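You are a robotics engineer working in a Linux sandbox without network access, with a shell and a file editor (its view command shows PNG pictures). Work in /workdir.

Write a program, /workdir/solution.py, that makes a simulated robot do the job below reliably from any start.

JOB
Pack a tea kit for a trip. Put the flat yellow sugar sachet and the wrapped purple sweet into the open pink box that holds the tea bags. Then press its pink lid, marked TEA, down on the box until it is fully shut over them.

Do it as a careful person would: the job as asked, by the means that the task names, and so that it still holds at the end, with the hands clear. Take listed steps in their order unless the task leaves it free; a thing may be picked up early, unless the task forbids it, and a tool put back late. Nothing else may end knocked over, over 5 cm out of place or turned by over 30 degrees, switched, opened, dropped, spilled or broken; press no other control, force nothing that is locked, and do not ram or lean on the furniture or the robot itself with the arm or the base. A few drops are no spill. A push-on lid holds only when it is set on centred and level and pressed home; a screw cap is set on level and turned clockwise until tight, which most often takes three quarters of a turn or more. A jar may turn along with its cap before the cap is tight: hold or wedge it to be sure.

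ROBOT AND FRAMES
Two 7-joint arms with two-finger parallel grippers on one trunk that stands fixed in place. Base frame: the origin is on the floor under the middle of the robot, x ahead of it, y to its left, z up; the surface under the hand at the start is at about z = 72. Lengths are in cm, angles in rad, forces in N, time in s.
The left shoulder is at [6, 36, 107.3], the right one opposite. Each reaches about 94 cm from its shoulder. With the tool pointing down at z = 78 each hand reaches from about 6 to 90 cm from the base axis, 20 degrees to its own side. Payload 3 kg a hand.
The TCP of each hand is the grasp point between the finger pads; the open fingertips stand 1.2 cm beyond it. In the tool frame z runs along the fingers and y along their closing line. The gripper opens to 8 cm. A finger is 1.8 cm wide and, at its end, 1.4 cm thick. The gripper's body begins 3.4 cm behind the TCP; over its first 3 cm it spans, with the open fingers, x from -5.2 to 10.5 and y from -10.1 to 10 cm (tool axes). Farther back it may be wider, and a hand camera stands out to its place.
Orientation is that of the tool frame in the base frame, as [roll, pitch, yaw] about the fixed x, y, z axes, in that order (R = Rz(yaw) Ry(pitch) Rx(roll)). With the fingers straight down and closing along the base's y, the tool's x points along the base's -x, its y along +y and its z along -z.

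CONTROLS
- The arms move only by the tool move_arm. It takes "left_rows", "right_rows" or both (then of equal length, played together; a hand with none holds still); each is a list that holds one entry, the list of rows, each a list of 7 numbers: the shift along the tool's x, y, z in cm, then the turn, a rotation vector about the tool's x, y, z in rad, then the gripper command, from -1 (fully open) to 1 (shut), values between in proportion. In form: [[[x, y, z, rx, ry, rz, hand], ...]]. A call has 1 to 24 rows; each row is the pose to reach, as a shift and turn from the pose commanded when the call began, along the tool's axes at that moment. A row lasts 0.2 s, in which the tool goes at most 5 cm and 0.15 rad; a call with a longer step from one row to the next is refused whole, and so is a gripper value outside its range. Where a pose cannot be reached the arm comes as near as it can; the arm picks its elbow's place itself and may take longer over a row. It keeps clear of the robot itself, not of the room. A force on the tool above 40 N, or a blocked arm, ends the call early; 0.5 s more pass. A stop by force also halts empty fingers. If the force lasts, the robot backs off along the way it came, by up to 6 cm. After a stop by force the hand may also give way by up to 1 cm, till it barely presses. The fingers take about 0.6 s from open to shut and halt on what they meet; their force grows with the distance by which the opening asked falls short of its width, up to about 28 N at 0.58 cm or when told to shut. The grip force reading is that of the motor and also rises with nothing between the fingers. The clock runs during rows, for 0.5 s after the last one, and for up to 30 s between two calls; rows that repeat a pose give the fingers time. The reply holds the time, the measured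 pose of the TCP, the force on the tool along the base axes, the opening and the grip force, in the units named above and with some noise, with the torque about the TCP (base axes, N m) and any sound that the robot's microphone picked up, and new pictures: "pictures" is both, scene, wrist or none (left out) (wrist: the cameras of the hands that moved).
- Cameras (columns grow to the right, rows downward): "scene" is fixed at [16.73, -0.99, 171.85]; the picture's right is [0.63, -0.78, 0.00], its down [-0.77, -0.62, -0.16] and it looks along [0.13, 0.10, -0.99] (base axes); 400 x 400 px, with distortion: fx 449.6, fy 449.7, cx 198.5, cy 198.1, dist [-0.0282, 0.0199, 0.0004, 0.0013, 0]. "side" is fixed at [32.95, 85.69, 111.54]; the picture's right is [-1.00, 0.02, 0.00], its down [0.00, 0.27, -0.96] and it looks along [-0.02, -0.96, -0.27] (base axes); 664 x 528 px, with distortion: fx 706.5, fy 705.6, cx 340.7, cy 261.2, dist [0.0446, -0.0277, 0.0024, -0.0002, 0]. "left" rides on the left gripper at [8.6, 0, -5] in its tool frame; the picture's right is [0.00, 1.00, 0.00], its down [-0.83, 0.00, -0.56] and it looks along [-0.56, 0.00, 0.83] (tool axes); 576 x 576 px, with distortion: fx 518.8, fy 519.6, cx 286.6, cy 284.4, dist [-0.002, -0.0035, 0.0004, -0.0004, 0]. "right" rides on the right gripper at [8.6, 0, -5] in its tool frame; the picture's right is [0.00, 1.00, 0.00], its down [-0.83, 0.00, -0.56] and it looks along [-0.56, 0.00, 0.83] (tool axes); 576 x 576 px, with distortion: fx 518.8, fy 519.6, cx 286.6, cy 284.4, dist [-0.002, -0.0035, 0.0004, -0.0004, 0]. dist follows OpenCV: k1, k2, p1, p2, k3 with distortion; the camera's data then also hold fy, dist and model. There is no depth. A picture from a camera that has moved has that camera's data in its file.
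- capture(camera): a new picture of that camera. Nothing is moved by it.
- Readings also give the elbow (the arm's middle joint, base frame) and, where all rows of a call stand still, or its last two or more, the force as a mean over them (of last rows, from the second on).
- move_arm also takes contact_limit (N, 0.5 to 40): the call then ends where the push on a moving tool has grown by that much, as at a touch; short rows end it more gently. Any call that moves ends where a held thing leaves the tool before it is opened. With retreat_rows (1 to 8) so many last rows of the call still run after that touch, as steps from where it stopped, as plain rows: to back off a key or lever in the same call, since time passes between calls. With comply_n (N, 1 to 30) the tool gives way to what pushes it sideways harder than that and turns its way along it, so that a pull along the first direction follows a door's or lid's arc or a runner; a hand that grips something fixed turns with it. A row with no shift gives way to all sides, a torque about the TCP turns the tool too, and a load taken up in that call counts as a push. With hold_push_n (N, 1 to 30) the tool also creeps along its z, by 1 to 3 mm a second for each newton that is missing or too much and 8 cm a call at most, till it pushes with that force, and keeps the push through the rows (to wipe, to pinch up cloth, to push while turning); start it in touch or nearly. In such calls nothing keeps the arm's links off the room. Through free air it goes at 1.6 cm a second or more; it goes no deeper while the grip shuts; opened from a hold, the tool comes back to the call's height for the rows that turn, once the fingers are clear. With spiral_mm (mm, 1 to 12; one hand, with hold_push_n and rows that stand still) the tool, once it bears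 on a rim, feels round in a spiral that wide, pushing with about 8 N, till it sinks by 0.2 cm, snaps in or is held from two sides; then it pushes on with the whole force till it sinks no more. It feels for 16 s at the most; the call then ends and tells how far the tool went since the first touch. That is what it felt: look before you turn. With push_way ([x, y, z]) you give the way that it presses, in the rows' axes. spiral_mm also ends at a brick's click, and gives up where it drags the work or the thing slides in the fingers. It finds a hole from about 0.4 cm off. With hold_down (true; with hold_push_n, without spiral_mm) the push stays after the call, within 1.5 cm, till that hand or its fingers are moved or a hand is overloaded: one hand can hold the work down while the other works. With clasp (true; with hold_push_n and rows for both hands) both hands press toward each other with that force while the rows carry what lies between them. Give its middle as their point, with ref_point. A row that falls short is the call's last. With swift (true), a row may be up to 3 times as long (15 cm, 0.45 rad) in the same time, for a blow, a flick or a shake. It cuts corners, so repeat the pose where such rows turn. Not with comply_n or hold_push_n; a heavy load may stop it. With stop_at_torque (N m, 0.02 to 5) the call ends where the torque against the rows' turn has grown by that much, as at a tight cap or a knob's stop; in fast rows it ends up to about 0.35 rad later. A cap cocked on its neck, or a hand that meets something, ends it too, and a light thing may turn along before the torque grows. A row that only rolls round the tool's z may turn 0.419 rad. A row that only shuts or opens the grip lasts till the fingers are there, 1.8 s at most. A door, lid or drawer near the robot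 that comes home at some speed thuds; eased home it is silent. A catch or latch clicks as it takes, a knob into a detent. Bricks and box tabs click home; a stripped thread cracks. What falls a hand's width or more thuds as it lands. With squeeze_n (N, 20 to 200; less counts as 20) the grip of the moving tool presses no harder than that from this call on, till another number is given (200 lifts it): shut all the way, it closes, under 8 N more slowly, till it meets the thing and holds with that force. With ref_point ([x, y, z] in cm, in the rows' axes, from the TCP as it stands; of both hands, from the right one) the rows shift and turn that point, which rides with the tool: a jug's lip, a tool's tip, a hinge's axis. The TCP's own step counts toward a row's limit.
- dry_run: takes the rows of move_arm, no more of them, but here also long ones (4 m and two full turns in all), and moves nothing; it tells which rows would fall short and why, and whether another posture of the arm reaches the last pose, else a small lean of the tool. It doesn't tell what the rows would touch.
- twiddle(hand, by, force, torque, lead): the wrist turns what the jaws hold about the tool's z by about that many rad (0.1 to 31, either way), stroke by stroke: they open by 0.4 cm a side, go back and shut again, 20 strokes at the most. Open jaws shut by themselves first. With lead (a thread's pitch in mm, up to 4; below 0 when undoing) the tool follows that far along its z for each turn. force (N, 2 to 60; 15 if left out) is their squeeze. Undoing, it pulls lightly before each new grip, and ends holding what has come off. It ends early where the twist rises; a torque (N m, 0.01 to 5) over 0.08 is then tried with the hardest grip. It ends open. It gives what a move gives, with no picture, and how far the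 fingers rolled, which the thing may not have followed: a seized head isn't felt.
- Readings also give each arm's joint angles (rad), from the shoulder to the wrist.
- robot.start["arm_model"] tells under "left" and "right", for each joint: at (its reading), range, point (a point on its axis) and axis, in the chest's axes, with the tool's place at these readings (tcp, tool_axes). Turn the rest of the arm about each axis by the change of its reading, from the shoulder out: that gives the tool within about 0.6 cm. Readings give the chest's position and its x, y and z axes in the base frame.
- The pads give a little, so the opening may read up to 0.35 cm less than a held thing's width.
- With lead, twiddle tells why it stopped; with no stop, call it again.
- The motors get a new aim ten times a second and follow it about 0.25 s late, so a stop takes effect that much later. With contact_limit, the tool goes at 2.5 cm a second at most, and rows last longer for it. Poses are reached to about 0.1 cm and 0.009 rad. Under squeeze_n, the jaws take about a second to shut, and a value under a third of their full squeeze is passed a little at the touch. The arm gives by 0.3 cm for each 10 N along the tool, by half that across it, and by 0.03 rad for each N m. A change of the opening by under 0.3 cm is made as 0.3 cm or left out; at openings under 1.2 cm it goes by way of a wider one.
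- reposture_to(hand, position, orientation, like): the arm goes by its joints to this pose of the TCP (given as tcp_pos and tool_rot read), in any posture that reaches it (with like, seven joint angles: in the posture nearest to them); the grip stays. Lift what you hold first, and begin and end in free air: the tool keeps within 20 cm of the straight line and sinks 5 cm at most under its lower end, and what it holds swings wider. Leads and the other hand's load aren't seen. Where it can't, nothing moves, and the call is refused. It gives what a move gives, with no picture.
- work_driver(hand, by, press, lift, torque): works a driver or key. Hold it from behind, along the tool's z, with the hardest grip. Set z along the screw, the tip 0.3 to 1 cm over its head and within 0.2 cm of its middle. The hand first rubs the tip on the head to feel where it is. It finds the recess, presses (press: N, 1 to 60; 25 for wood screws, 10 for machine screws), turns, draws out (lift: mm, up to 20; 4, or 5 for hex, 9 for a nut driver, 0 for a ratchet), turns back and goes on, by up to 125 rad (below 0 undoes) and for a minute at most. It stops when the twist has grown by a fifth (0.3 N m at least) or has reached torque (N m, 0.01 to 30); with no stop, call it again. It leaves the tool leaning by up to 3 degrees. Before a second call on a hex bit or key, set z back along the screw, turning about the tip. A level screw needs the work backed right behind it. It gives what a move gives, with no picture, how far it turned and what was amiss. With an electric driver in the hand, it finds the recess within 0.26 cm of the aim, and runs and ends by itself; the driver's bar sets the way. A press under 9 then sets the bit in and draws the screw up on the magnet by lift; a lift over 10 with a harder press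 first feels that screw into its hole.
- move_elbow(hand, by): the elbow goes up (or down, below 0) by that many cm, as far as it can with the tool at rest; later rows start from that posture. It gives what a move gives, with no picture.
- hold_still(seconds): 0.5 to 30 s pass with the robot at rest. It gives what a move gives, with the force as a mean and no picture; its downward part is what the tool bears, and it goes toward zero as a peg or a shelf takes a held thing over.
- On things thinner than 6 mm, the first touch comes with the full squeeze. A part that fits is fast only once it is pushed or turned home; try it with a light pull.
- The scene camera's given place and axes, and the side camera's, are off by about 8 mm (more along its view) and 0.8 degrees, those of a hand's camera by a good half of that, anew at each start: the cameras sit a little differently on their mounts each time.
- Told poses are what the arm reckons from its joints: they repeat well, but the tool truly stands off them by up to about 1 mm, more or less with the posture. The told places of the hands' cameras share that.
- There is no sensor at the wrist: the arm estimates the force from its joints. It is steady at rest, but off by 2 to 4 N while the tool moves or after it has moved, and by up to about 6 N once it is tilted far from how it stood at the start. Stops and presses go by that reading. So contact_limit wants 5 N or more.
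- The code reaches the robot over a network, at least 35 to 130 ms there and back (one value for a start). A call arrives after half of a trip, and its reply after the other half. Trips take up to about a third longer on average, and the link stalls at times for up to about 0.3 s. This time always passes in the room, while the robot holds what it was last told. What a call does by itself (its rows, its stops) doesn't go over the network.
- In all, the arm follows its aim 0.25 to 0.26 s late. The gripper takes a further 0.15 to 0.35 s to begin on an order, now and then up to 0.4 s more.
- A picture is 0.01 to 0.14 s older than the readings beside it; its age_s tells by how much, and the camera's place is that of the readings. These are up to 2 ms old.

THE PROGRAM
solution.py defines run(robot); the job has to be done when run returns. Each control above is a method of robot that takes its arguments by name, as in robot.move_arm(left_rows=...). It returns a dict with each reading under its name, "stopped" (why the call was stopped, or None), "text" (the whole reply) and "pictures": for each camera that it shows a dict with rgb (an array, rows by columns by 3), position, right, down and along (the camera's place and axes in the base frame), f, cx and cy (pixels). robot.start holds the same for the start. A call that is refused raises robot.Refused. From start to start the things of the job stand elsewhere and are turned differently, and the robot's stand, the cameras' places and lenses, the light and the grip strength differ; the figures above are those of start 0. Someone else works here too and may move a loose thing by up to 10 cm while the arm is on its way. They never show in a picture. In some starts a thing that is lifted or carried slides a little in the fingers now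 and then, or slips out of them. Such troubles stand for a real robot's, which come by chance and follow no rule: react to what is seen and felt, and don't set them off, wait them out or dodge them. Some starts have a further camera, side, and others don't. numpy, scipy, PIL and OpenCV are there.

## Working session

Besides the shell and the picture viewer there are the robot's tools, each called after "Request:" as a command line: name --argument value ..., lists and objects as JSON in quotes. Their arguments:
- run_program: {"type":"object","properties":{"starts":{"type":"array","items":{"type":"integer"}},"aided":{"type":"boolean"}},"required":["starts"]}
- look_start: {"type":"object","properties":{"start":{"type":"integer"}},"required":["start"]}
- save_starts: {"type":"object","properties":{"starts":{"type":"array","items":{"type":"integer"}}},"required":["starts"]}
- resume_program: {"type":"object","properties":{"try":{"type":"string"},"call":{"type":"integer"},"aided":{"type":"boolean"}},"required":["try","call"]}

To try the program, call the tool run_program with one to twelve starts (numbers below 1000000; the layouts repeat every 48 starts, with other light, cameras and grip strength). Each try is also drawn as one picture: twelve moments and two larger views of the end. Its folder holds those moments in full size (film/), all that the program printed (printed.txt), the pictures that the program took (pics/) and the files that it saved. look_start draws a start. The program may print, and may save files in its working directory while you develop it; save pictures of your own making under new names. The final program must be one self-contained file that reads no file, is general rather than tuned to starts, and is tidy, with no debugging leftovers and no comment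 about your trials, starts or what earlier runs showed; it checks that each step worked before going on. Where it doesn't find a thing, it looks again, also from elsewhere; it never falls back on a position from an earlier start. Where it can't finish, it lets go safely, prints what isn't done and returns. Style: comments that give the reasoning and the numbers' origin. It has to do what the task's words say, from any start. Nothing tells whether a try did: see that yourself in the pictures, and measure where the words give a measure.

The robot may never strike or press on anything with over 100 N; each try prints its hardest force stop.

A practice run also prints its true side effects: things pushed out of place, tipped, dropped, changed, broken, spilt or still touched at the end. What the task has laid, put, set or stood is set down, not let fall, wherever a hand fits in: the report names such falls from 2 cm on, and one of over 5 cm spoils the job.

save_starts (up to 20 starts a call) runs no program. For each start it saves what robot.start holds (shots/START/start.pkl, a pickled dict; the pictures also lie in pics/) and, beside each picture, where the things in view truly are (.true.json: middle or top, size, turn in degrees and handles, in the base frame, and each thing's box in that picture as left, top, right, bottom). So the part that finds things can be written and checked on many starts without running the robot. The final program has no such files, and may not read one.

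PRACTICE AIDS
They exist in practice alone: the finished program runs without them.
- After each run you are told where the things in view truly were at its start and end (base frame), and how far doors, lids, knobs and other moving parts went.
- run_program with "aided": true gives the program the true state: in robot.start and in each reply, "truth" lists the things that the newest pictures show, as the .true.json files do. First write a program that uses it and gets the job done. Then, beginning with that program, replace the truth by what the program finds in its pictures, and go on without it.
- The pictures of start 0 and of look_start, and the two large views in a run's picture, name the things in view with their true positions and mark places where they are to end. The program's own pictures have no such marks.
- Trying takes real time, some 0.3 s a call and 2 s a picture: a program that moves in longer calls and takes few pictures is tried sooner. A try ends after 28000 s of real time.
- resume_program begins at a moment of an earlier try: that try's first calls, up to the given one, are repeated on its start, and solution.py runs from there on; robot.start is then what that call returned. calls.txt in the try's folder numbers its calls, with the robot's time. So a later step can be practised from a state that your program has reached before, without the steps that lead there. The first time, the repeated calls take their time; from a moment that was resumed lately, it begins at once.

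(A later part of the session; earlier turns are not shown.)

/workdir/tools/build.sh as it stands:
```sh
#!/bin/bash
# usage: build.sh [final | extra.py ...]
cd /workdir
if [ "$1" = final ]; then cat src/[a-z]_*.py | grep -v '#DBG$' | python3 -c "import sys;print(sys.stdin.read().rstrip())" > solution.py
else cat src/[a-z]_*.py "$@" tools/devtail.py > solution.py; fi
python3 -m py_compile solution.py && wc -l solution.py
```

```bash
cd /workdir; sed -n 271,520p src/d_job.py; cat tools/devtail.py tools/xhead.py tools/xp.py tools/x4.py
```

```text
            freed = around.room_for(name, end)          # the fingers need 3
            merit = (5 * (min(gap, 0.4) - self.drawbacks(path[0])) + 4 * min(freed, 0.5) + min(freed, 3.2)
                     - 0.15 * length - abs(side) - 3 * self.off_table(end[:2, 3]))
            if gap > -0.1:
                options.append((merit, path[0], path[-1]))
        print("  push", len(options), *[(round(o[0], 2), o[1][:2, 3].round(1), o[2][:2, 3].round(1)) for o in sorted(options, key=lambda o: -o[0])[:1]])  #DBG
        return max(options, key=lambda option: option[0])[1:] if options else None

    def push_free(self, name, first, last):
        arm = self.arm
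        # A leaning lid is met just under its middle.
        z = FINGERTIP + max(self.places[name][2, 3] - 0.3, TABLE + (LOW_TIPS if name == SACHET else HIGH_TIPS))
        self.failed.append(first)
        arm.opening = 0.0
        arm.travel(at_height(first, HOVER), HOVER)
        arm.move(at_height(first, z), 0.2, contact_limit=TOUCH)
        arm.move(at_height(last, z), 0.3, contact_limit=TOUCH)
        arm.move(at_height(last @ offset(step_of(np.linalg.inv(last) @ first) * 0.1), z + 0.3))
        arm.rise_to(HOVER, 1.0)
        self.places[name] = pose(self.places[name][:3, 3] + 0.8 * (last - first)[:3, 3], self.places[name][:3, :3])

    def pick(self, name):
        self.survey(name)
        arm, base = self.arm, self.places[name][2, 3]
        merit, grasp, opening = self.choose_grasp(name)
        print("  grasp", step_of(grasp)[[0, 5]].round(2), round(merit, 2))  #DBG
        leaning = name == LID and TABLE < base < ON_BOX
        push = self.choose_push(name) if merit < (0.15 if leaning else -0.4) else None
        if push:
            self.push_free(name, *push)
            raise Setback(f"the {name} had to be pushed free first")

        arm.opening = opening
        arm.travel(at_height(self.places[name] @ grasp, HOVER), HOVER)
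        if base == TABLE:
            arm.move(at_height(self.look_again(name) @ grasp, TABLE + 6.3), 1.0, contact_limit=TOUCH)
            arm.settle(at_height(self.look_again(name) @ grasp, TABLE + 6.3), 0.1)
        hand = self.places[name] @ grasp
        self.failed.append(hand)            # until it has proved good
        arm.move(at_height(hand, base + 3.0 + 1.5 * leaning), 0.4, contact_limit=TOUCH)
        arm.settle(at_height(hand, base + 3.0 + 1.5 * leaning), 0.06 if name == LID else 0.1)
        if base == TABLE:
            overhangs = name == SWEET and self.around.body_gap(self.around.to_any, hand) < 0.4
            z = TABLE + FINGERTIP + (HIGH_TIPS if overhangs else LOW_TIPS)
            if arm.feel(z, 0.2) and arm.at[2, 3] > z + 0.3:
                raise Setback(f"something is in the way beside the {name}")
        elif arm.feel(base + FINGERTIP - (1.0 if leaning else 0.3), 0.05):      # what it lies on may stop the fingers
            arm.rise_to(arm.at[2, 3] + 0.1)
        arm.grip(self.pinch if name == SACHET else 0.0, squeeze_n=20)
        if name == SACHET:
            # The jaws land up to 0.2 narrower than asked. An order that far from their
            # width, or from the last order, would make them move again and let go.
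            arm.opening = (arm.opening + arm.width) / 2
            self.pinch = np.clip(arm.width - 0.05, 1.0, self.pinch)         # the sachet keeps the dent
        print("  grip", arm.width, arm.reading("gripper_force"), arm.at[:3, 3].round(2))  #DBG
        self.holding, self.held = name, upright(-grasp[0, 3] * grasp[0, 0], 0, base - arm.at[2, 3], 0)
        self.off_slope = leaning or (name == SACHET and base > TABLE)
        self.check_hold()
        arm.rise_to(arm.at[2, 3] + 1.0, 0.5)
        self.look()
        self.failed.pop()

    def hand_for(self, place):
        """The level hand pose that has the held thing over a place, with its lowest point at that height."""
        lowest = apply(self.held, SHAPES[self.holding] * [1, 1, 0])[:, 2].min()
        return at_height(place @ np.linalg.inv(levelled(self.held)), place[2, 3] - lowest)

    def carry_to(self, place):
        """Carry the held thing to over a place; returns that place, turned the way the wrist prefers."""
        arm, around = self.arm, self.around
        if abs(arm.polar(self.hand_for(place))[3]) > np.pi / 2:
            place = place @ upright(0, 0, 0, np.pi)
        goal = self.hand_for(at_height(place, LOW_CARRY))
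        # The lid and the fingers on it reach 5.7 from its middle.
        gap = min(around.gap(around.to_tall, hand @ self.held, 0, 0, 0, 0) for hand in arm.swing(goal, 0))
        print("  carry", round(gap, 1))  #DBG
        # Hanging askew by 0.5 rad, an end of the lid or the sachet is 2.5 lower than its middle.
        height = (HIGH_CARRY if gap < 6.7 else LOW_CARRY) + 2.5 * self.off_slope
        goal = self.hand_for(at_height(place, height))
        arm.travel(goal, goal[2, 3])
        return place

    def let_go(self):
        arm, name = self.arm, self.holding
        self.places[name] = upright(*(arm.at @ self.held)[:2, 3], TABLE, yaw_of(arm.at))
        self.holding = None
        if name in IN_BOX and apart(self.places[name], self.places[BOX]) < NEAR_BOX:
            self.contents = None
        arm.grip(min(arm.width + 0.7, WIDE_OPEN))
        arm.rise_to(max(arm.at[2, 3] + 2.0, TABLE + 7.0), 1.0)

    def free_place(self):
        """A place near the held thing's last, where any grasp has room and one arm reaches it and the box."""
        arm, around, origin = self.arm, self.around, self.places[self.holding]
        spots, box = around.spots, self.places[BOX][:2, 3]
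        onward = np.max([np.minimum(other.room(spots), other.room(box) + 3.0) for other in self.arms], 0)
        # The hand's body reaches 10.5 from its middle, the lid with the fingers 7.
        margin = np.min([around.to_tall - 10.5, around.to_any - 7.0, arm.room(spots), onward], 0)
        merit = (np.minimum(margin, 2.5) - 0.02 * np.linalg.norm(spots - origin[:2, 3], axis=-1)
                 - 10 * self.off_table(spots))
        for spot in spots[::4, ::4].reshape(-1, 2)[np.argsort(-merit[::4, ::4], None)[:1000]]:
            place = upright(*spot, TABLE, yaw_of(origin))
            if min(around.room_for(self.holding, place), around.clearance(self.hand_for(place), arm.width + 0.7)) > 0.3:
                print("  aside", spot.round(1), merit.max().round(2))  #DBG
                return place
        return at_height(origin, TABLE)

    def lay_aside(self):
        arm = self.arm
        place = self.carry_to(self.free_place())
        self.look()
        if not arm.feel(self.hand_for(place)[2, 3] + 1.0, 0.3):
            arm.feel(self.hand_for(place)[2, 3] + 0.05, 0.05)
        self.let_go()

    def fetch(self, name):
        """End up holding a thing squarely, in a hand that reaches the box."""
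        if self.holding:
            self.find(BOX)
        else:
            self.pick(name)
        by_its_ends = name == SWEET and self.arm.width > 2.2
        askew = self.off_slope or by_its_ends or tilt_of(self.held) > 0.1
        # Beside the sweet, the fingers have only 0.4 to spare at the box's wall.
        off_middle = abs(self.held[0, 3]) > (0.4 if name == SWEET else 1.2)
        if askew or off_middle or self.arm.room(self.places[BOX][:2, 3]) < 0:
            self.lay_aside()
            raise Setback(f"the {name} had to be moved to a better place first")

    # ------------------------------------------------------------ packing

    def line_up(self, place, heights, within):
        """Bring the held thing over a place in the box's frame, measuring again at each height."""
        arm = self.arm
        place = np.linalg.inv(self.places[BOX]) @ self.carry_to(self.places[BOX] @ place)
        for height in heights:
            self.check_box()
            goal = at_height(self.places[BOX] @ place, TABLE + height) @ np.linalg.inv(self.held)
            arm.move(goal, 1.0, contact_limit=TOUCH)
        arm.settle(goal, within)
        return place

    def pack(self, name):
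        if self.is_packed(name):
            return
        self.fetch(name)
        arm = self.arm
        self.line_up(IN_BOX[name], (RIM + 1.0, RIM + 1.0), 0.06)
        z = TABLE + IN_BOX[name][2, 3] - self.held[2, 3]
        if arm.feel(z, 0.25) and arm.at[2, 3] > z + 0.45:       # on the rim, the sweet stops 0.7 short
            raise Setback(f"the {name} caught on the box")
        print("  down", arm.at[:3, 3].round(2), arm.reading("ft_force"))  #DBG
        self.check_box()
        self.let_go()
        if not self.is_packed(name):
            raise Setback(f"the {name} does not lie inside the box")

    def shut(self):
        self.fetch(LID)
        arm = self.arm
        place = self.line_up(np.eye(4), (RIM + 0.5, RIM + 0.3), 0.04)
        for _ in range(3):
            self.check_box()
            # Seen from this side, a lid that sits true seems 0.045 short of the box's middle.
            aim = at_height(self.places[BOX] @ place, TABLE + RIM + 0.3) @ upright(-0.045, 0, 0, 0)
            error = step_of(np.linalg.inv(arm.at @ self.held) @ aim)
            print("  aim", error.round(3))  #DBG
            arm.settle(aim @ np.linalg.inv(self.held))
            if abs(error * [1, 1, 0, 3, 3, 4]).max() < 0.07:
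                break
        home = TABLE + SHUT_HEIGHT - LID_HEIGHT
        arm.snapped = False
        touched = arm.feel(home - self.held[2, 3] - 0.3, 0.05)
        self.check_box()
        lid = arm.at @ self.held
        print("  seat", touched, lid[:3, 3].round(2), tilt_of(lid).round(3), step_of(np.linalg.inv(lid) @ self.places[BOX] @ place)[[0, 1, 5]].round(3))  #DBG
        # The skirt slides on freely to 0.2 above home; riding on the rim it stays 0.45 higher.
        if not arm.snapped and (not touched or lid[2, 3] > home + 0.4 or tilt_of(lid) > 0.025):
            arm.rise_to(arm.at[2, 3] + 1.0, 0.2)
            raise Setback("the lid did not slide over the rim")
        arm.feel(arm.at[2, 3] - 1.0, 0.05, 18.0)
        print("  press", (arm.at @ self.held)[:3, 3].round(2), arm.snapped)  #DBG
        self.let_go()
        arm.travel(arm.above(self.places[BOX], TABLE + 15.0))
        _, support = fit(SHUT_BOX, arm.look(), self.places[BOX])
        print("  shut", round(support, 2))  #DBG
        if not arm.snapped or support < 0.6:
            self.press_lid()

    def press_lid(self):
        """Press on the lid's middle with the shut fingers, and feel how high it then stands."""
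        arm, top = self.arm, TABLE + SHUT_HEIGHT + FINGERTIP
        arm.grip(0.0)
        arm.travel(at_height(nearest([self.places[BOX]], arm.at), HOVER), HOVER)
        arm.move(at_height(arm.at, top + 1.0), 0.3, contact_limit=TOUCH)
        touched = arm.feel(top - 1.2, 0.05, 25.0)
        height = arm.at[2, 3]
        print("  fingertips", touched, round(height - top, 3), arm.snapped)  #DBG
        arm.rise_to(HOVER, 1.0)
        if not arm.snapped and not (touched and abs(height - top) < 0.15):
            raise Setback("the lid is not fully shut")

    # ------------------------------------------------------------ the whole

    def insist(self, step, *arguments):
        """Repeat a step after each setback; tells whether it worked in the end."""
        searches = 0
        for _ in range(TRIES):
            try:
                step(*arguments)
                return True
            except (Setback, self.robot.Refused) as why:
                print(f"Setback: {why}.")
                searches += isinstance(why, NotFound)
            self.withdraw()
            if searches == 2:
                break
        return False

    def withdraw(self):
        """Note on the spot whether a held thing is still there, then go straight up."""
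        if self.holding:
            with suppress(Setback, self.robot.Refused):
                self.look()
        if self.arm and self.arm.at[2, 3] < HOVER:
            with suppress(Setback, self.robot.Refused):
                self.arm.rise_to(HOVER, 1.0)

    def finish(self):
        if self.holding:
            self.insist(self.lay_aside)
        self.insist(self.use, None)


def run(robot):
    job = Job(robot)
    if not job.insist(job.find, BOX):
        print("Not done: the open tea box was not found, so nothing is packed.")
    elif not job.insist(job.pack, SACHET):
        print("Not done: the sachet and the sweet are not packed and the box is not shut.")
    elif not job.insist(job.pack, SWEET):
        print("Not done: the sweet is not packed and the box is not shut.")
    elif not job.insist(job.pack, SACHET):          # does nothing unless the sweet has dislodged it
        print("Not done: the sachet has come out again and the box is not shut.")
    elif not job.insist(job.shut):
        print("Not done: the sachet and the sweet are packed, but the box is not shut.")
    else:
        print("Done: the sachet and the sweet are in the tea box and its lid is shut.")
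    job.finish()


# ---- development logging (never part of the final file)
import pickle as _pk, time as _tm, traceback as _tb
class _Log:
    def __init__(s, robot):
        s._r = robot; s.start = robot.start; s.Refused = robot.Refused; s.log = [('start', {}, robot.start)]
    def __getattr__(s, n):
        f = getattr(s._r, n)
        def call(**k):
            r = f(**k)
            st = [x.name for x in _tb.extract_stack()[:-1] if 'solution' in x.filename or x.filename.startswith('<')]
            s.log.append(('/'.join(st[2:]), {a: b for a, b in k.items()}, r))
            return r
        return call
np.set_printoptions(suppress=True, linewidth=200, legacy="1.25")
_run = run
def run(robot):
    g = _Log(robot)
    try:
        _run(g)
    finally:
        _pk.dump(g.log, open('log.pkl', 'wb'))
_print = print
def print(*a, **k):
    with open('dbg.txt', 'a') as f: _print(*a, file=f)
    if not str(a[0]).startswith(' '): _print(*a)
_print2 = print
def print(*a, **k):
    if str(a[0]).startswith('Setback'):
        with open('dbg.txt', 'a') as f: _print(*a, file=f)
        _print('S:', str(a[0])[9:62])
    else: _print2(*a, **k)

NAMES={SACHET:'yellow sugar sachet',SWEET:'wrapped sweet',LID:'pink tea box lid',BOX:'pink tea box'}
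def true(r,n):
    x=[t for t in r['truth'] if t['name']==NAMES[n] and 'centre' in t][0]
    if 'corners' in x:
        c=np.array(x['corners']);e=[np.linalg.norm(c[i]-c[(i+1)%4]) for i in range(2)]
        i=int(np.argmax(e)); v=c[i]-c[i+1]+c[(i+3)%4]-c[(i+2)%4]; yaw=np.arctan2(v[1],v[0])
    else: yaw=np.radians(x['yaw'])
    return upright(*x['centre'],yaw),x
def tell(r,n):
    T,x=true(r,n); return f"{n} {x['centre']} yaw {np.degrees(yaw_of(T)):.0f} tilt {x.get('tilt')} {x.get('foot_top_z',x.get('top_z'))}"
NAME,COUNT,RADII,SEED=LID,5,(2.0,8.0),0

def run(robot):
    job=Job(robot); job.find(BOX); job.find(SACHET); job.find(SWEET); job.contents=None; job.is_packed(SACHET)
    rng=np.random.default_rng(int(abs(robot.start['left_tcp_pos'][0]*100))+SEED)
    for k in range(COUNT):
        n0=len(robot.log)
        if k and NAME!=LID and job.is_packed(NAME): print('packed')
        if not job.insist(job.fetch,NAME): print('FAILED',tell(job.arm.reply,NAME)); break
        print(k,'held after',len(robot.log)-n0,'calls; box',np.round(job.places[BOX][:2,3],1))
        a=job.arm; box=job.places[BOX]
        r=rng.uniform(*RADII); 
        while True:
            t=rng.uniform(-np.pi,np.pi); xy=box[:2,3]+r*np.array([np.cos(t),np.sin(t)])
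            if np.cos(t)>-0.2 and a.room(xy)>0: break
        yaw=yaw_of(box)+(rng.normal(0,0.1+0.06*r))+(0.52 if NAME==SACHET else 0)
        try:
            job.carry_to(upright(*xy,TABLE,yaw)); w=a.opening; z=a.at[2,3]
            a.grip(min(a.width+1,8)); a.grip(w)
        except Setback as e: print('slip',e)
        job.withdraw(); a.travel(a.above(upright(*xy,72,yaw),95)); a.look(); T,x=true(a.reply,NAME); rel=np.linalg.inv(box)@T
        print('DROP',k,'r %.1f z %.1f'%(r,z),tell(a.reply,NAME),'rel',rel[:2,3].round(1),round(np.degrees(wrap(yaw_of(rel),np.pi))),'call',len(robot.log))
        if (x.get('tilt') or 0)>80 and NAME==LID: break
    job.finish()
```

```bash
cd /workdir; tools/build.sh /dev/null; cat tools/endst.py tools/widths.py tools/moved.py
```

```text
1223 solution.py
from lib import *
for d in sorted(glob.glob(f'/workdir/runs/{sys.argv[1]}*')):
    L=log(d[14:]); last={}
    for t,r in L:
        for x in r.get('truth',[]):
            if 'centre' in x: last[x['name']]=x
    b=last['pink tea box']; B=upright(*b['centre'][:2],72,np.radians(b['yaw']))
    print(d[14:],*[f"{n.split()[-1]} {apply(np.linalg.inv(B),np.array(last[n]['centre'])).round(1)} t{last[n].get('tilt')} top {last[n].get('foot_top_z',[0,last[n].get('top_z')])[1]}" for n in ('yellow sugar sachet','wrapped sweet','pink tea box lid')],sep=' | ')
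from lib import *
for d in sorted(glob.glob(f'/workdir/runs/{sys.argv[1]}*')):
    L=pickle.load(open(d+'/log.pkl','rb')); out=[]; on=False
    for i,(t,k,r) in enumerate(L):
        if i==0 or 'time' not in r: continue
        h='left' if 'left_rows' in k else 'right'
        if h+'_rows' not in k: continue
        g=k[h+'_rows'][0][-1][-1]; w=(1-g)*4
        if 0.85<w<1.4: out.append(f"{r[h+'_grip_width']}/{r[h+'_gripper_force']}"); on=True
        elif on: out.append('|'); on=False
    print(d[14:],*out)
from lib import *
for d in sorted(glob.glob(f'/workdir/runs/{sys.argv[1]}*')):
    print(d[14:]); prev={}; lid=None
    for i,(t,k,r) in enumerate(pickle.load(open(d+'/log.pkl','rb'))):
        T={x['name']:x for x in r.get('truth',[]) if 'centre' in x}
        for n,x in T.items():
            if n in('pink tea box lid','tea bag','yellow sugar sachet','wrapped sweet','gold-banded cup','teaspoon','lid') : continue
            p=np.r_[x['centre'],x.get('yaw',0)/10]
            if n in prev and np.linalg.norm(p-prev[n])>0.45:
                h='left' if 'left_rows' in k else 'right'
                l=T.get('pink tea box lid',{})
                print(' ',i,'/'.join(t.split('/')[-4:]),r.get(h+'_tcp_pos'),r.get(h+'_grip_width'),n,prev[n].round(1),'->',p.round(1),'| lid',lid and (lid.get('centre'),lid.get('yaw'),lid.get('tilt')),'->',l.get('centre'),l.get('tilt'))
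            prev[n]=p
        lid=T.get('pink tea box lid',lid)
```

Request:
run_program --starts '[17,24,25,28,1,20,50,57,66,79,99,104]' --aided true

```text
start 17: the program ran to its end; ended at 338 s after 192 calls; force stops 0; side effects: none; picture: runs/023_start17/film.png
truly, at the start (base frame, cm): yellow sugar sachet middle [40.0, -10.0, 72.3]; pink tea box top [28.9, -0.9, 72.3], turned -128.0 degrees; wrapped sweet middle [29.8, 12.6, 72.5], turned -76.0 degrees; pink tea box middle [28.9, -0.9, 74.3], turned -128.0 degrees; pink sugar box lid middle [61.5, -5.0, 76.5], turned 28.0 degrees; gold-banded cup middle [54.2, 27.8, 75.5], turned 165.0 degrees; pink sugar box middle [61.5, -5.0, 74.3], turned 28.0 degrees; small paper scrap middle [70.4, 42.7, 72.1], its own corners [[69.9, 43.8, 72.1], [69.9, 41.6, 72.1], [70.9, 41.6, 72.1], [70.9, 43.8, 72.0]], 100% lying open; pink tea box lid middle [39.0, 29.0, 72.5], turned -90.0 degrees; water bottle middle [70.0, -31.0, 82.6], turned -90.0 degrees; sponge middle [57.0, -28.0, 73.6]; gold-banded cup middle [56.6, 17.6, 75.5], turned 175.0 degrees; kettle base contact middle [81.5, -8.0, 74.6], slid to -0.0 (shut 0.0, open 0.4); tea bag middle [28.9, -0.9, 74.4]; black napkin holder middle [72.5, 11.5, 75.7], turned -140.0 degrees; black kettle base middle [81.5, -8.0, 73.2], turned -90.0 degrees
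truly, at the end (base frame, cm): yellow sugar sachet middle [28.7, -0.7, 75.2]; pink tea box top [28.7, -0.6, 72.3], turned -128.0 degrees; wrapped sweet middle [26.8, -1.2, 75.3], turned -67.0 degrees; pink tea box middle [28.7, -0.6, 74.3], turned -128.0 degrees; teaspoon middle [60.0, -46.0, 72.7], turned 3.0 degrees; teaspoon middle [59.0, -41.0, 72.7], turned -1.0 degrees; lid middle [70.0, -31.0, 93.0], turned -90.0 degrees; gold-banded cup middle [54.2, 27.8, 75.5], turned 165.0 degrees
truly, parts that move: kettle base contact slides from 0 (shut) to 4 (open) mm: -0 at the start, -0 to -0 on the way, -0 at the end
S: the sachet is not in the fingers.
Done: the sachet and the sweet are in the tea box and its lid is shut.

start 24: the program ran to its end; ended at 275 s after 155 calls; force stops 0; side effects: none; picture: runs/023_start24/film.png
truly, at the start (base frame, cm): yellow sugar sachet middle [40.0, -15.0, 72.3]; pink tea box top [30.7, 5.0, 72.3], turned 122.0 degrees; wrapped sweet middle [50.6, -16.7, 72.5], turned 57.0 degrees; pink tea box middle [30.7, 5.0, 74.3], turned 122.0 degrees; gold-banded cup middle [54.2, 22.8, 75.5], turned 165.0 degrees; lid middle [70.0, -36.0, 93.0], turned -90.0 degrees; pink tea box lid middle [39.0, 24.0, 72.5], turned -90.0 degrees; gold-banded cup middle [56.6, 12.6, 75.5], turned 175.0 degrees; pink sugar box lid middle [61.5, -10.0, 76.5], turned 28.0 degrees; pink sugar box middle [61.5, -10.0, 74.3], turned 28.0 degrees; water bottle middle [70.0, -36.0, 82.6], turned -90.0 degrees; tea bag middle [30.7, 5.0, 74.4]; sponge middle [57.0, -33.0, 73.6]; small paper scrap middle [70.4, 37.7, 72.1], its own corners [[69.9, 38.8, 72.1], [69.9, 36.6, 72.1], [70.9, 36.6, 72.1], [70.9, 38.8,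 72.0]], 100% lying open; kettle base contact middle [81.5, -13.0, 74.6], slid to -0.0 (shut 0.0, open 0.4); black napkin holder middle [72.5, 6.5, 75.7], turned -140.0 degrees
truly, at the end (base frame, cm): yellow sugar sachet middle [30.8, 5.1, 75.2]; pink tea box top [30.6, 4.9, 72.3], turned 122.0 degrees; wrapped sweet middle [31.8, 1.5, 73.4], turned 29.0 degrees; pink tea box middle [30.6, 4.9, 74.3], turned 122.0 degrees; teaspoon middle [60.0, -51.0, 72.7], turned 3.0 degrees; teaspoon middle [59.0, -46.0, 72.7], turned -1.0 degrees; lid middle [70.0, -36.0, 93.0], turned -90.0 degrees; sponge middle [57.0, -33.0, 73.6]; water bottle middle [70.0, -36.0, 82.6], turned -90.0 degrees; clear zip bag middle [68.1, 80.5, 72.9]; paper napkin middle [67.7, 80.3, 72.5], its own corners [[63.2, 85.7, 72.4], [64.9, 74.0, 72.5], [72.2, 75.0, 72.5], [70.6, 86.7, 72.5]], 100% lying open
truly, parts that move: kettle base contact slides from 0 (shut) to 4 (open) mm: -0 at the start, -0 to -0 on the way, -0 at the end
S: the sweet caught on the box.
Done: the sachet and the sweet are in the tea box and its lid is shut.

start 25: the program ran to its end; ended at 251 s after 146 calls; force stops 0; side effects: none; picture: runs/023_start25/film.png
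truly, at the start (base frame, cm): yellow sugar sachet middle [35.0, -10.0, 72.3]; pink tea box top [36.0, 16.1, 72.3], turned 102.0 degrees; wrapped sweet middle [22.8, 19.0, 72.5], turned -98.0 degrees; pink tea box middle [36.0, 16.1, 74.3], turned 102.0 degrees; pink sugar box lid middle [56.5, -5.0, 76.5], turned 28.0 degrees; gold-banded cup middle [49.2, 27.9, 75.5], turned 165.0 degrees; pink sugar box middle [56.5, -5.0, 74.3], turned 28.0 degrees; black napkin holder middle [67.5, 11.5, 75.7], turned -140.0 degrees; small paper scrap middle [65.4, 42.7, 72.1], its own corners [[64.9, 43.8, 72.1], [64.9, 41.6, 72.1], [65.9, 41.6, 72.1], [65.9, 43.8, 72.0]], 100% lying open; gold-banded cup middle [51.6, 17.6, 75.5], turned 175.0 degrees; pink tea box lid middle [34.0, 29.0, 72.5], turned -90.0 degrees; lid middle [65.0, -31.0, 93.0], turned -90.0 degrees; kettle base contact middle [76.5, -8.0, 74.6], slid to -0.0 (shut 0.0, open 0.4); black kettle base middle [76.5, -8.0, 73.2], turned -90.0 degrees; tea bag middle [36.0, 16.1, 74.4]; water bottle middle [65.0, -31.0, 82.6], turned -90.0 degrees
truly, at the end (base frame, cm): yellow sugar sachet middle [36.2, 16.1, 75.2]; pink tea box top [36.3, 16.2, 72.3], turned 102.0 degrees; wrapped sweet middle [35.9, 13.7, 74.9], turned 147.0 degrees; pink tea box middle [36.3, 16.2, 74.3], turned 102.0 degrees; teaspoon middle [55.0, -46.0, 72.7], turned 3.0 degrees; teaspoon middle [54.0, -41.0, 72.7], turned -1.0 degrees; lid middle [65.0, -31.0, 93.0], turned -90.0 degrees; small paper scrap middle [65.4, 42.7, 72.1], its own corners [[64.9, 43.8, 72.1], [64.9, 41.6, 72.1], [65.9, 41.6, 72.1], [65.9, 43.8, 72.0]], 100% lying open; gold-banded cup middle [49.2, 27.9, 75.5], turned 165.0 degrees; water bottle middle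 [65.0, -31.0, 82.6], turned -90.0 degrees; sponge middle [52.0, -28.0, 73.6]; clear zip bag middle [63.1, 85.5, 72.9]; paper napkin middle [62.7, 85.4, 72.5], its own corners [[58.2, 90.7, 72.4], [59.9, 79.0, 72.5], [67.2, 80.0, 72.5], [65.6, 91.7, 72.5]], 100% lying open
truly, parts that move: kettle base contact slides from 0 (shut) to 4 (open) mm: -0 at the start, -0 to -0 on the way, -0 at the end
Done: the sachet and the sweet are in the tea box and its lid is shut.

start 28: the program ran to its end; ended at 281 s after 140 calls; force stops 0; side effects: none; picture: runs/023_start28/film.png
truly, at the start (base frame, cm): yellow sugar sachet middle [45.0, -10.0, 72.3]; pink tea box top [32.2, 21.4, 72.3], turned -10.0 degrees; wrapped sweet middle [46.7, 12.7, 72.5], turned -38.0 degrees; pink tea box middle [32.2, 21.4, 74.3], turned -10.0 degrees; pink tea box lid middle [44.0, 29.0, 72.5], turned -90.0 degrees; pink sugar box lid middle [66.5, -5.0, 76.5], turned 28.0 degrees; gold-banded cup middle [59.2, 27.9, 75.5], turned 165.0 degrees; gold-banded cup middle [61.6, 17.6, 75.5], turned 175.0 degrees; pink sugar box middle [66.5, -5.0, 74.3], turned 28.0 degrees; tea bag middle [32.2, 21.4, 74.4]; black napkin holder middle [77.5, 11.5, 75.7], turned -140.0 degrees; small paper scrap middle [75.4, 42.7, 72.1], its own corners [[74.9, 43.8, 72.1], [74.9, 41.6, 72.1], [75.9, 41.6, 72.1], [75.9, 43.8, 72.0]], 100% lying open; sponge middle [62.0, -28.0, 73.6]
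truly, at the end (base frame, cm): yellow sugar sachet middle [32.3, 21.5, 75.1]; pink tea box top [32.3, 21.6, 72.3], turned -9.0 degrees; wrapped sweet middle [33.9, 20.2, 75.3], turned -125.0 degrees; pink tea box middle [32.3, 21.6, 74.3], turned -9.0 degrees; teaspoon middle [65.0, -46.0, 72.7], turned 3.0 degrees; teaspoon middle [64.0, -41.0, 72.7], turned -1.0 degrees
truly, parts that move: kettle base contact slides from 0 (shut) to 4 (open) mm: -0 at the start, -0 to -0 on the way, -0 at the end
Done: the sachet and the sweet are in the tea box and its lid is shut.

start 1: the program ran to its end; ended at 303 s after 155 calls; force stops 0; side effects: none; picture: runs/023_start1/film.png
truly, at the start (base frame, cm): yellow sugar sachet middle [35.0, -10.0, 72.3]; pink tea box top [33.6, 14.6, 72.3], turned -49.0 degrees; wrapped sweet middle [26.5, -18.7, 72.5], turned 171.0 degrees; pink tea box middle [33.6, 14.6, 74.3], turned -49.0 degrees; pink sugar box lid middle [56.5, -5.0, 76.5], turned 28.0 degrees; gold-banded cup middle [49.2, 27.8, 75.5], turned 165.0 degrees; pink sugar box middle [56.5, -5.0, 74.3], turned 28.0 degrees; lid middle [65.0, -31.0, 93.0], turned -90.0 degrees; gold-banded cup middle [51.6, 17.6, 75.5], turned 175.0 degrees; pink tea box lid middle [34.0, 29.0, 72.5], turned -90.0 degrees; sponge middle [52.0, -28.0, 73.6]; tea bag middle [33.6, 14.6, 74.4]; water bottle middle [65.0, -31.0, 82.6], turned -90.0 degrees; tea bag middle [33.6, 14.6, 73.6]; small paper scrap middle [65.4, 42.7, 72.1], its own corners [[64.9, 43.8, 72.1], [64.9, 41.6, 72.1], [65.9, 41.6, 72.1], [65.9, 43.8, 72.0]], 100% lying open; tea bag middle [33.6, 14.6, 72.8]
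truly, at the end (base frame, cm): yellow sugar sachet middle [33.6, 14.6, 75.0]; pink tea box top [33.6, 14.6, 72.3], turned -49.0 degrees; wrapped sweet middle [33.8, 12.7, 75.4], turned -167.0 degrees; pink tea box middle [33.6, 14.6, 74.3], turned -49.0 degrees; teaspoon middle [55.0, -46.0, 72.7], turned 3.0 degrees; teaspoon middle [54.0, -41.0, 72.7], turned -1.0 degrees; lid middle [65.0, -31.0, 93.0], turned -90.0 degrees; gold-banded cup middle [49.2, 27.8, 75.5], turned 165.0 degrees; water bottle middle [65.0, -31.0, 82.6], turned -90.0 degrees; sponge middle [52.0, -28.0, 73.6]
truly, parts that move: kettle base contact slides from 0 (shut) to 4 (open) mm: -0 at the start, -0 to -0 on the way, -0 at the end
Done: the sachet and the sweet are in the tea box and its lid is shut.

start 20: the program ran to its end; ended at 248 s after 137 calls; force stops 0; side effects: none; picture: runs/023_start20/film.png
truly, at the start (base frame, cm): yellow sugar sachet middle [35.0, -5.0, 72.3]; pink tea box top [23.8, 21.3, 72.3], turned -69.0 degrees; wrapped sweet middle [43.6, -5.9, 72.5], turned -57.0 degrees; pink tea box middle [23.8, 21.3, 74.3], turned -69.0 degrees; gold-banded cup middle [49.2, 32.9, 75.5], turned 165.0 degrees; lid middle [65.0, -26.0, 93.0], turned -90.0 degrees; pink sugar box lid middle [56.5, 0.0, 76.5], turned 28.0 degrees; pink tea box lid middle [34.0, 34.0, 72.5], turned -90.0 degrees; pink sugar box middle [56.5, 0.0, 74.3], turned 28.0 degrees; small paper scrap middle [65.4, 47.7, 72.1], its own corners [[64.9, 48.8, 72.1], [64.9, 46.6, 72.1], [65.9, 46.6, 72.1], [65.9, 48.8, 72.0]], 100% lying open; gold-banded cup middle [51.6, 22.6, 75.5], turned 175.0 degrees; kettle base contact middle [76.5, -3.0, 74.6], slid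 to -0.0 (shut 0.0, open 0.4); water bottle middle [65.0, -26.0, 82.6], turned -90.0 degrees; black kettle base middle [76.5, -3.0, 73.2], turned -90.0 degrees; black napkin holder middle [67.5, 16.5, 75.7], turned -140.0 degrees; sponge middle [52.0, -23.0, 73.6]
truly, at the end (base frame, cm): yellow sugar sachet middle [24.1, 21.3, 75.1]; pink tea box top [24.1, 21.3, 72.3], turned -69.0 degrees; wrapped sweet middle [23.6, 19.4, 75.3], turned -13.0 degrees; pink tea box middle [24.1, 21.3, 74.3], turned -69.0 degrees; gold-banded cup middle [49.2, 32.9, 75.5], turned 165.0 degrees; small paper scrap middle [65.4, 47.7, 72.1], its own corners [[64.9, 48.8, 72.1], [64.9, 46.6, 72.1], [65.9, 46.6, 72.1], [65.9, 48.8, 72.0]], 100% lying open; teaspoon middle [54.0, -36.0, 72.7], turned -1.0 degrees; lid middle [65.0, -26.0, 93.0], turned -90.0 degrees
truly, parts that move: kettle base contact slides from 0 (shut) to 4 (open) mm: -0 at the start, -0 to -0 on the way, -0 at the end
Done: the sachet and the sweet are in the tea box and its lid is shut.

start 50: the program ran to its end; ended at 287 s after 151 calls; force stops 0; side effects: none; picture: runs/023_start50/film.png
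truly, at the start (base frame, cm): yellow sugar sachet middle [40.0, -10.0, 72.3]; pink tea box top [41.4, 9.0, 72.3], turned -66.0 degrees; wrapped sweet middle [35.4, -21.9, 72.5], turned -34.0 degrees; pink tea box middle [41.4, 9.0, 74.3], turned -66.0 degrees; lid middle [70.0, -31.0, 93.0], turned -90.0 degrees; pink sugar box lid middle [61.5, -5.0, 76.5], turned 28.0 degrees; pink sugar box middle [61.5, -5.0, 74.3], turned 28.0 degrees; sponge middle [57.0, -28.0, 73.6]; water bottle middle [70.0, -31.0, 82.6], turned -90.0 degrees; gold-banded cup middle [54.2, 27.8, 75.5], turned 165.0 degrees; gold-banded cup middle [56.6, 17.6, 75.5], turned 175.0 degrees; tea bag middle [41.4, 9.0, 74.4]; kettle base contact middle [81.5, -8.0, 74.6], slid to -0.0 (shut 0.0, open 0.4); small paper scrap middle [70.4, 42.7, 72.1], its own corners [[69.9, 43.8, 72.1], [69.9, 41.6, 72.1], [70.9, 41.6, 72.1], [70.9, 43.8, 72.0]], 100% lying open; teaspoon middle [59.0, -41.0, 72.7], turned -1.0 degrees; black kettle base middle [81.5, -8.0, 73.2], turned -90.0 degrees
truly, at the end (base frame, cm): yellow sugar sachet middle [41.2, 8.8, 75.1]; pink tea box top [41.2, 8.9, 72.3], turned -66.0 degrees; wrapped sweet middle [41.0, 6.8, 75.4], turned -4.0 degrees; pink tea box middle [41.2, 8.9, 74.3], turned -66.0 degrees; teaspoon middle [60.0, -46.0, 72.7], turned 3.0 degrees; teaspoon middle [59.0, -41.0, 72.7], turned -1.0 degrees; lid middle [70.0, -31.0, 93.0], turned -90.0 degrees; gold-banded cup middle [54.2, 27.8, 75.5], turned 165.0 degrees
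truly, parts that move: kettle base contact slides from 0 (shut) to 4 (open) mm: -0 at the start, -0 to -0 on the way, -0 at the end
Done: the sachet and the sweet are in the tea box and its lid is shut.

start 57: the program ran to its end; ended at 252 s after 132 calls; force stops 0; side effects: none; picture: runs/023_start57/film.png
truly, at the start (base frame, cm): yellow sugar sachet middle [45.0, -10.0, 72.3]; pink tea box top [37.2, 3.6, 72.3], turned 175.0 degrees; wrapped sweet middle [40.7, 20.5, 72.5], turned -79.0 degrees; pink tea box middle [37.2, 3.6, 74.3], turned 175.0 degrees; pink sugar box lid middle [66.5, -5.0, 76.5], turned 28.0 degrees; pink sugar box middle [66.5, -5.0, 74.3], turned 28.0 degrees; sponge middle [62.0, -28.0, 73.6]; gold-banded cup middle [59.2, 27.8, 75.5], turned 165.0 degrees; water bottle middle [75.0, -31.0, 82.6], turned -90.0 degrees; pink tea box lid middle [44.0, 29.0, 72.5], turned -90.0 degrees; gold-banded cup middle [61.6, 17.6, 75.5], turned 175.0 degrees; kettle base contact middle [86.5, -8.0, 74.6], slid to -0.0 (shut 0.0, open 0.4); tea bag middle [37.2, 3.6, 74.4]; black kettle base middle [86.5, -8.0, 73.2], turned -90.0 degrees; tea bag middle [37.2, 3.6, 73.6]; tea bag middle [37.2, 3.6, 72.8]
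truly, at the end (base frame, cm): yellow sugar sachet middle [37.2, 3.4, 75.1]; pink tea box top [37.2, 3.4, 72.3], turned 175.0 degrees; wrapped sweet middle [38.8, 2.2, 75.3], turned -130.0 degrees; pink tea box middle [37.2, 3.4, 74.3], turned 175.0 degrees; teaspoon middle [65.0, -46.0, 72.7], turned 3.0 degrees
truly, parts that move: kettle base contact slides from 0 (shut) to 4 (open) mm: -0 at the start, -0 to -0 on the way, -0 at the end
Done: the sachet and the sweet are in the tea box and its lid is shut.

start 66: the program ran to its end; ended at 440 s after 234 calls; force stops 0; side effects: none; picture: runs/023_start66/film.png
truly, at the start (base frame, cm): yellow sugar sachet middle [40.0, -5.0, 72.3]; pink tea box top [32.9, 13.6, 72.3], turned -169.0 degrees; wrapped sweet middle [50.9, 14.7, 72.5], turned 138.0 degrees; pink tea box middle [32.9, 13.6, 74.3], turned -169.0 degrees; pink sugar box lid middle [61.5, 0.0, 76.5], turned 28.0 degrees; pink sugar box middle [61.5, 0.0, 74.3], turned 28.0 degrees; pink tea box lid middle [39.0, 34.0, 72.5], turned -90.0 degrees; gold-banded cup middle [54.2, 32.9, 75.5], turned 165.0 degrees; sponge middle [57.0, -23.0, 73.6]; tea bag middle [32.9, 13.6, 74.4]; water bottle middle [70.0, -26.0, 82.6], turned -90.0 degrees; gold-banded cup middle [56.6, 22.6, 75.5], turned 175.0 degrees; black napkin holder middle [72.5, 16.5, 75.7], turned -140.0 degrees; kettle base contact middle [81.5, -3.0, 74.6], slid to -0.0 (shut 0.0, open 0.4); black kettle base middle [81.5, -3.0, 73.2], turned -90.0 degrees; small paper scrap middle [70.4, 47.7, 72.1], its own corners [[69.9, 48.8, 72.1], [69.9, 46.6, 72.1], [70.9, 46.6, 72.1], [70.9, 48.8, 72.0]], 100% lying open
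truly, at the end (base frame, cm): yellow sugar sachet middle [32.9, 13.9, 75.1]; pink tea box top [32.9, 13.8, 72.3], turned -170.0 degrees; wrapped sweet middle [31.2, 14.6, 75.4], turned 69.0 degrees; pink tea box middle [32.9, 13.8, 74.3], turned -170.0 degrees; gold-banded cup middle [54.2, 32.9, 75.5], turned 165.0 degrees; teaspoon middle [60.0, -41.0, 72.7], turned 3.0 degrees; teaspoon middle [59.0, -36.0, 72.7], turned -1.0 degrees
truly, parts that move: kettle base contact slides from 0 (shut) to 4 (open) mm: -0 at the start, -0 to -0 on the way, -0 at the end
S: the sweet had to be moved to a better place first.
S: the sweet caught on the box.
S: the sweet caught on the box.
S: the sweet had to be moved to a better place first.
Done: the sachet and the sweet are in the tea box and its lid is shut.

start 79: the program ran to its end; ended at 272 s after 151 calls; force stops 0; side effects: none; picture: runs/023_start79/film.png
truly, at the start (base frame, cm): yellow sugar sachet middle [35.0, -15.0, 72.3]; pink tea box top [35.5, 10.2, 72.3], turned -132.0 degrees; wrapped sweet middle [28.1, -22.5, 72.5], turned 137.0 degrees; pink tea box middle [35.5, 10.2, 74.3], turned -132.0 degrees; lid middle [65.0, -36.0, 93.0], turned -90.0 degrees; water bottle middle [65.0, -36.0, 82.6], turned -90.0 degrees; pink sugar box lid middle [56.5, -10.0, 76.5], turned 28.0 degrees; sponge middle [52.0, -33.0, 73.6]; pink sugar box middle [56.5, -10.0, 74.3], turned 28.0 degrees; gold-banded cup middle [49.2, 22.8, 75.5], turned 165.0 degrees; kettle base contact middle [76.5, -13.0, 74.6], slid to -0.0 (shut 0.0, open 0.4); small paper scrap middle [65.4, 37.7, 72.1], its own corners [[64.9, 38.8, 72.1], [64.9, 36.6, 72.1], [65.9, 36.6, 72.1], [65.9, 38.8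, 72.0]], 100% lying open; black kettle base cord middle [77.4, -34.6, 72.9]; black kettle base plug middle [82.3, -43.0, 80.5], turned -90.0 degrees; black kettle base middle [76.5, -13.0, 73.2], turned -90.0 degrees; teaspoon middle [54.0, -46.0, 72.7], turned -1.0 degrees
truly, at the end (base frame, cm): yellow sugar sachet middle [35.4, 10.1, 75.1]; pink tea box top [35.5, 10.2, 72.3], turned -132.0 degrees; wrapped sweet middle [33.5, 9.6, 75.3], turned 107.0 degrees; pink tea box middle [35.5, 10.2, 74.3], turned -132.0 degrees; teaspoon middle [55.0, -51.0, 72.7], turned 3.0 degrees; lid middle [65.0, -36.0, 93.0], turned -90.0 degrees; teaspoon middle [54.0, -46.0, 72.7], turned -1.0 degrees; water bottle middle [65.0, -36.0, 82.6], turned -90.0 degrees; sponge middle [52.0, -33.0, 73.6]; clear zip bag middle [63.1, 80.5, 72.9]; paper napkin middle [62.7, 80.3, 72.5], its own corners [[58.2, 85.7, 72.4], [59.9, 74.0, 72.5], [67.2, 75.0, 72.5], [65.6, 86.7, 72.5]], 100% lying open; small paper scrap middle [65.4, 37.7, 72.1], its own corners [[64.9, 38.8, 72.1], [64.9, 36.6, 72.1], [65.9, 36.6, 72.1], [65.9, 38.8, 72.0]], 100% lying open; kettle switch middle [80.7, 75.9, 90.5], turned to 0.0 degrees (shut 0.0, open 14.0)
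truly, parts that move: kettle base contact slides from 0 (shut) to 4 (open) mm: -0 at the start, -0 to -0 on the way, -0 at the end; kettle switch turns from 0 (shut) to 14 (open) degrees: 0 at the start, 0 to 0 on the way, 0 at the end
Done: the sachet and the sweet are in the tea box and its lid is shut.

start 99: the program ran to its end; ended at 244 s after 137 calls; force stops 0; side effects: none; picture: runs/023_start99/film.png
truly, at the start (base frame, cm): yellow sugar sachet middle [45.0, -15.0, 72.3]; pink tea box top [42.0, 12.4, 72.3], turned 91.0 degrees; wrapped sweet middle [30.5, 1.4, 72.5], turned -33.0 degrees; pink tea box middle [42.0, 12.4, 74.3], turned 91.0 degrees; pink sugar box lid middle [66.5, -10.0, 76.5], turned 28.0 degrees; pink sugar box middle [66.5, -10.0, 74.3], turned 28.0 degrees; tea bag middle [42.0, 12.4, 74.4]; tea bag middle [42.0, 12.4, 73.6]; gold-banded cup middle [59.2, 22.9, 75.5], turned 165.0 degrees; gold-banded cup middle [61.6, 12.6, 75.5], turned 175.0 degrees; pink tea box lid middle [44.0, 24.0, 72.5], turned -90.0 degrees; lid middle [75.0, -36.0, 93.0], turned -90.0 degrees; small paper scrap middle [75.4, 37.7, 72.1], its own corners [[74.9, 38.8, 72.1], [74.9, 36.6, 72.1], [75.9, 36.6, 72.1], [75.9, 38.8, 72.0]], 100% lying open; sponge middle [62.0, -33.0, 73.6]; black napkin holder middle [77.5, 6.5, 75.7], turned -140.0 degrees
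truly, at the end (base frame, cm): yellow sugar sachet middle [41.7, 12.3, 75.1]; pink tea box top [41.8, 12.4, 72.3], turned 91.0 degrees; wrapped sweet middle [40.7, 10.5, 75.3], turned -30.0 degrees; pink tea box middle [41.8, 12.4, 74.3], turned 91.0 degrees; teaspoon middle [65.0, -51.0, 72.7], turned 3.0 degrees; teaspoon middle [64.0, -46.0, 72.7], turned -1.0 degrees; lid middle [75.0, -36.0, 93.0], turned -90.0 degrees; sponge middle [62.0, -33.0, 73.6]
Done: the sachet and the sweet are in the tea box and its lid is shut.

start 104: the program ran to its end; ended at 362 s after 189 calls; force stops 0; side effects: none; picture: runs/023_start104/film.png
truly, at the start (base frame, cm): yellow sugar sachet middle [40.0, -20.0, 72.3]; pink tea box top [28.2, 19.8, 72.3], turned 142.0 degrees; wrapped sweet middle [53.3, -18.6, 72.5], turned 99.0 degrees; pink tea box middle [28.2, 19.8, 74.3], turned 142.0 degrees; pink sugar box lid middle [61.5, -15.0, 76.5], turned 28.0 degrees; pink sugar box middle [61.5, -15.0, 74.3], turned 28.0 degrees; gold-banded cup middle [56.6, 7.6, 75.5], turned 175.0 degrees; black napkin holder middle [72.5, 1.5, 75.7], turned -140.0 degrees; gold-banded cup middle [54.2, 17.8, 75.5], turned 165.0 degrees; kettle base contact middle [81.5, -18.0, 74.6], slid to -0.0 (shut 0.0, open 0.4); small paper scrap middle [70.4, 32.7, 72.1], its own corners [[69.9, 33.8, 72.1], [69.9, 31.6, 72.1], [70.9, 31.6, 72.1], [70.9, 33.8, 72.0]], 100% lying open; pink tea box lid middle [39.0, 19.0, 72.5], turned -90.0 degrees; black kettle base middle [81.5, -18.0, 73.2], turned -90.0 degrees; sponge middle [57.0, -38.0, 73.6]; tea bag middle [28.2, 19.8, 74.4]
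truly, at the end (base frame, cm): yellow sugar sachet middle [28.2, 19.7, 75.1]; pink tea box top [28.2, 19.8, 72.3], turned 142.0 degrees; wrapped sweet middle [29.1, 17.6, 75.2], turned 25.0 degrees; pink tea box middle [28.2, 19.8, 74.3], turned 142.0 degrees; teaspoon middle [60.0, -56.0, 72.7], turned 3.0 degrees; teaspoon middle [59.0, -51.0, 72.7], turned -1.0 degrees; sponge middle [57.0, -38.0, 73.6]; water bottle middle [70.0, -41.0, 82.6], turned -90.0 degrees; clear zip bag middle [68.1, 75.5, 72.9]; paper napkin middle [67.7, 75.3, 72.5], its own corners [[63.2, 80.7, 72.4], [64.9, 69.0, 72.5], [72.2, 70.0, 72.5], [70.6, 81.7, 72.5]], 100% lying open
truly, parts that move: kettle base contact slides from 0 (shut) to 4 (open) mm: -0 at the start, -0 to -0 on the way, -0 at the end
S: the sweet had to be moved to a better place first.
S: the lid had to be moved to a better place first.
Done: the sachet and the sweet are in the tea box and its lid is shut.
```

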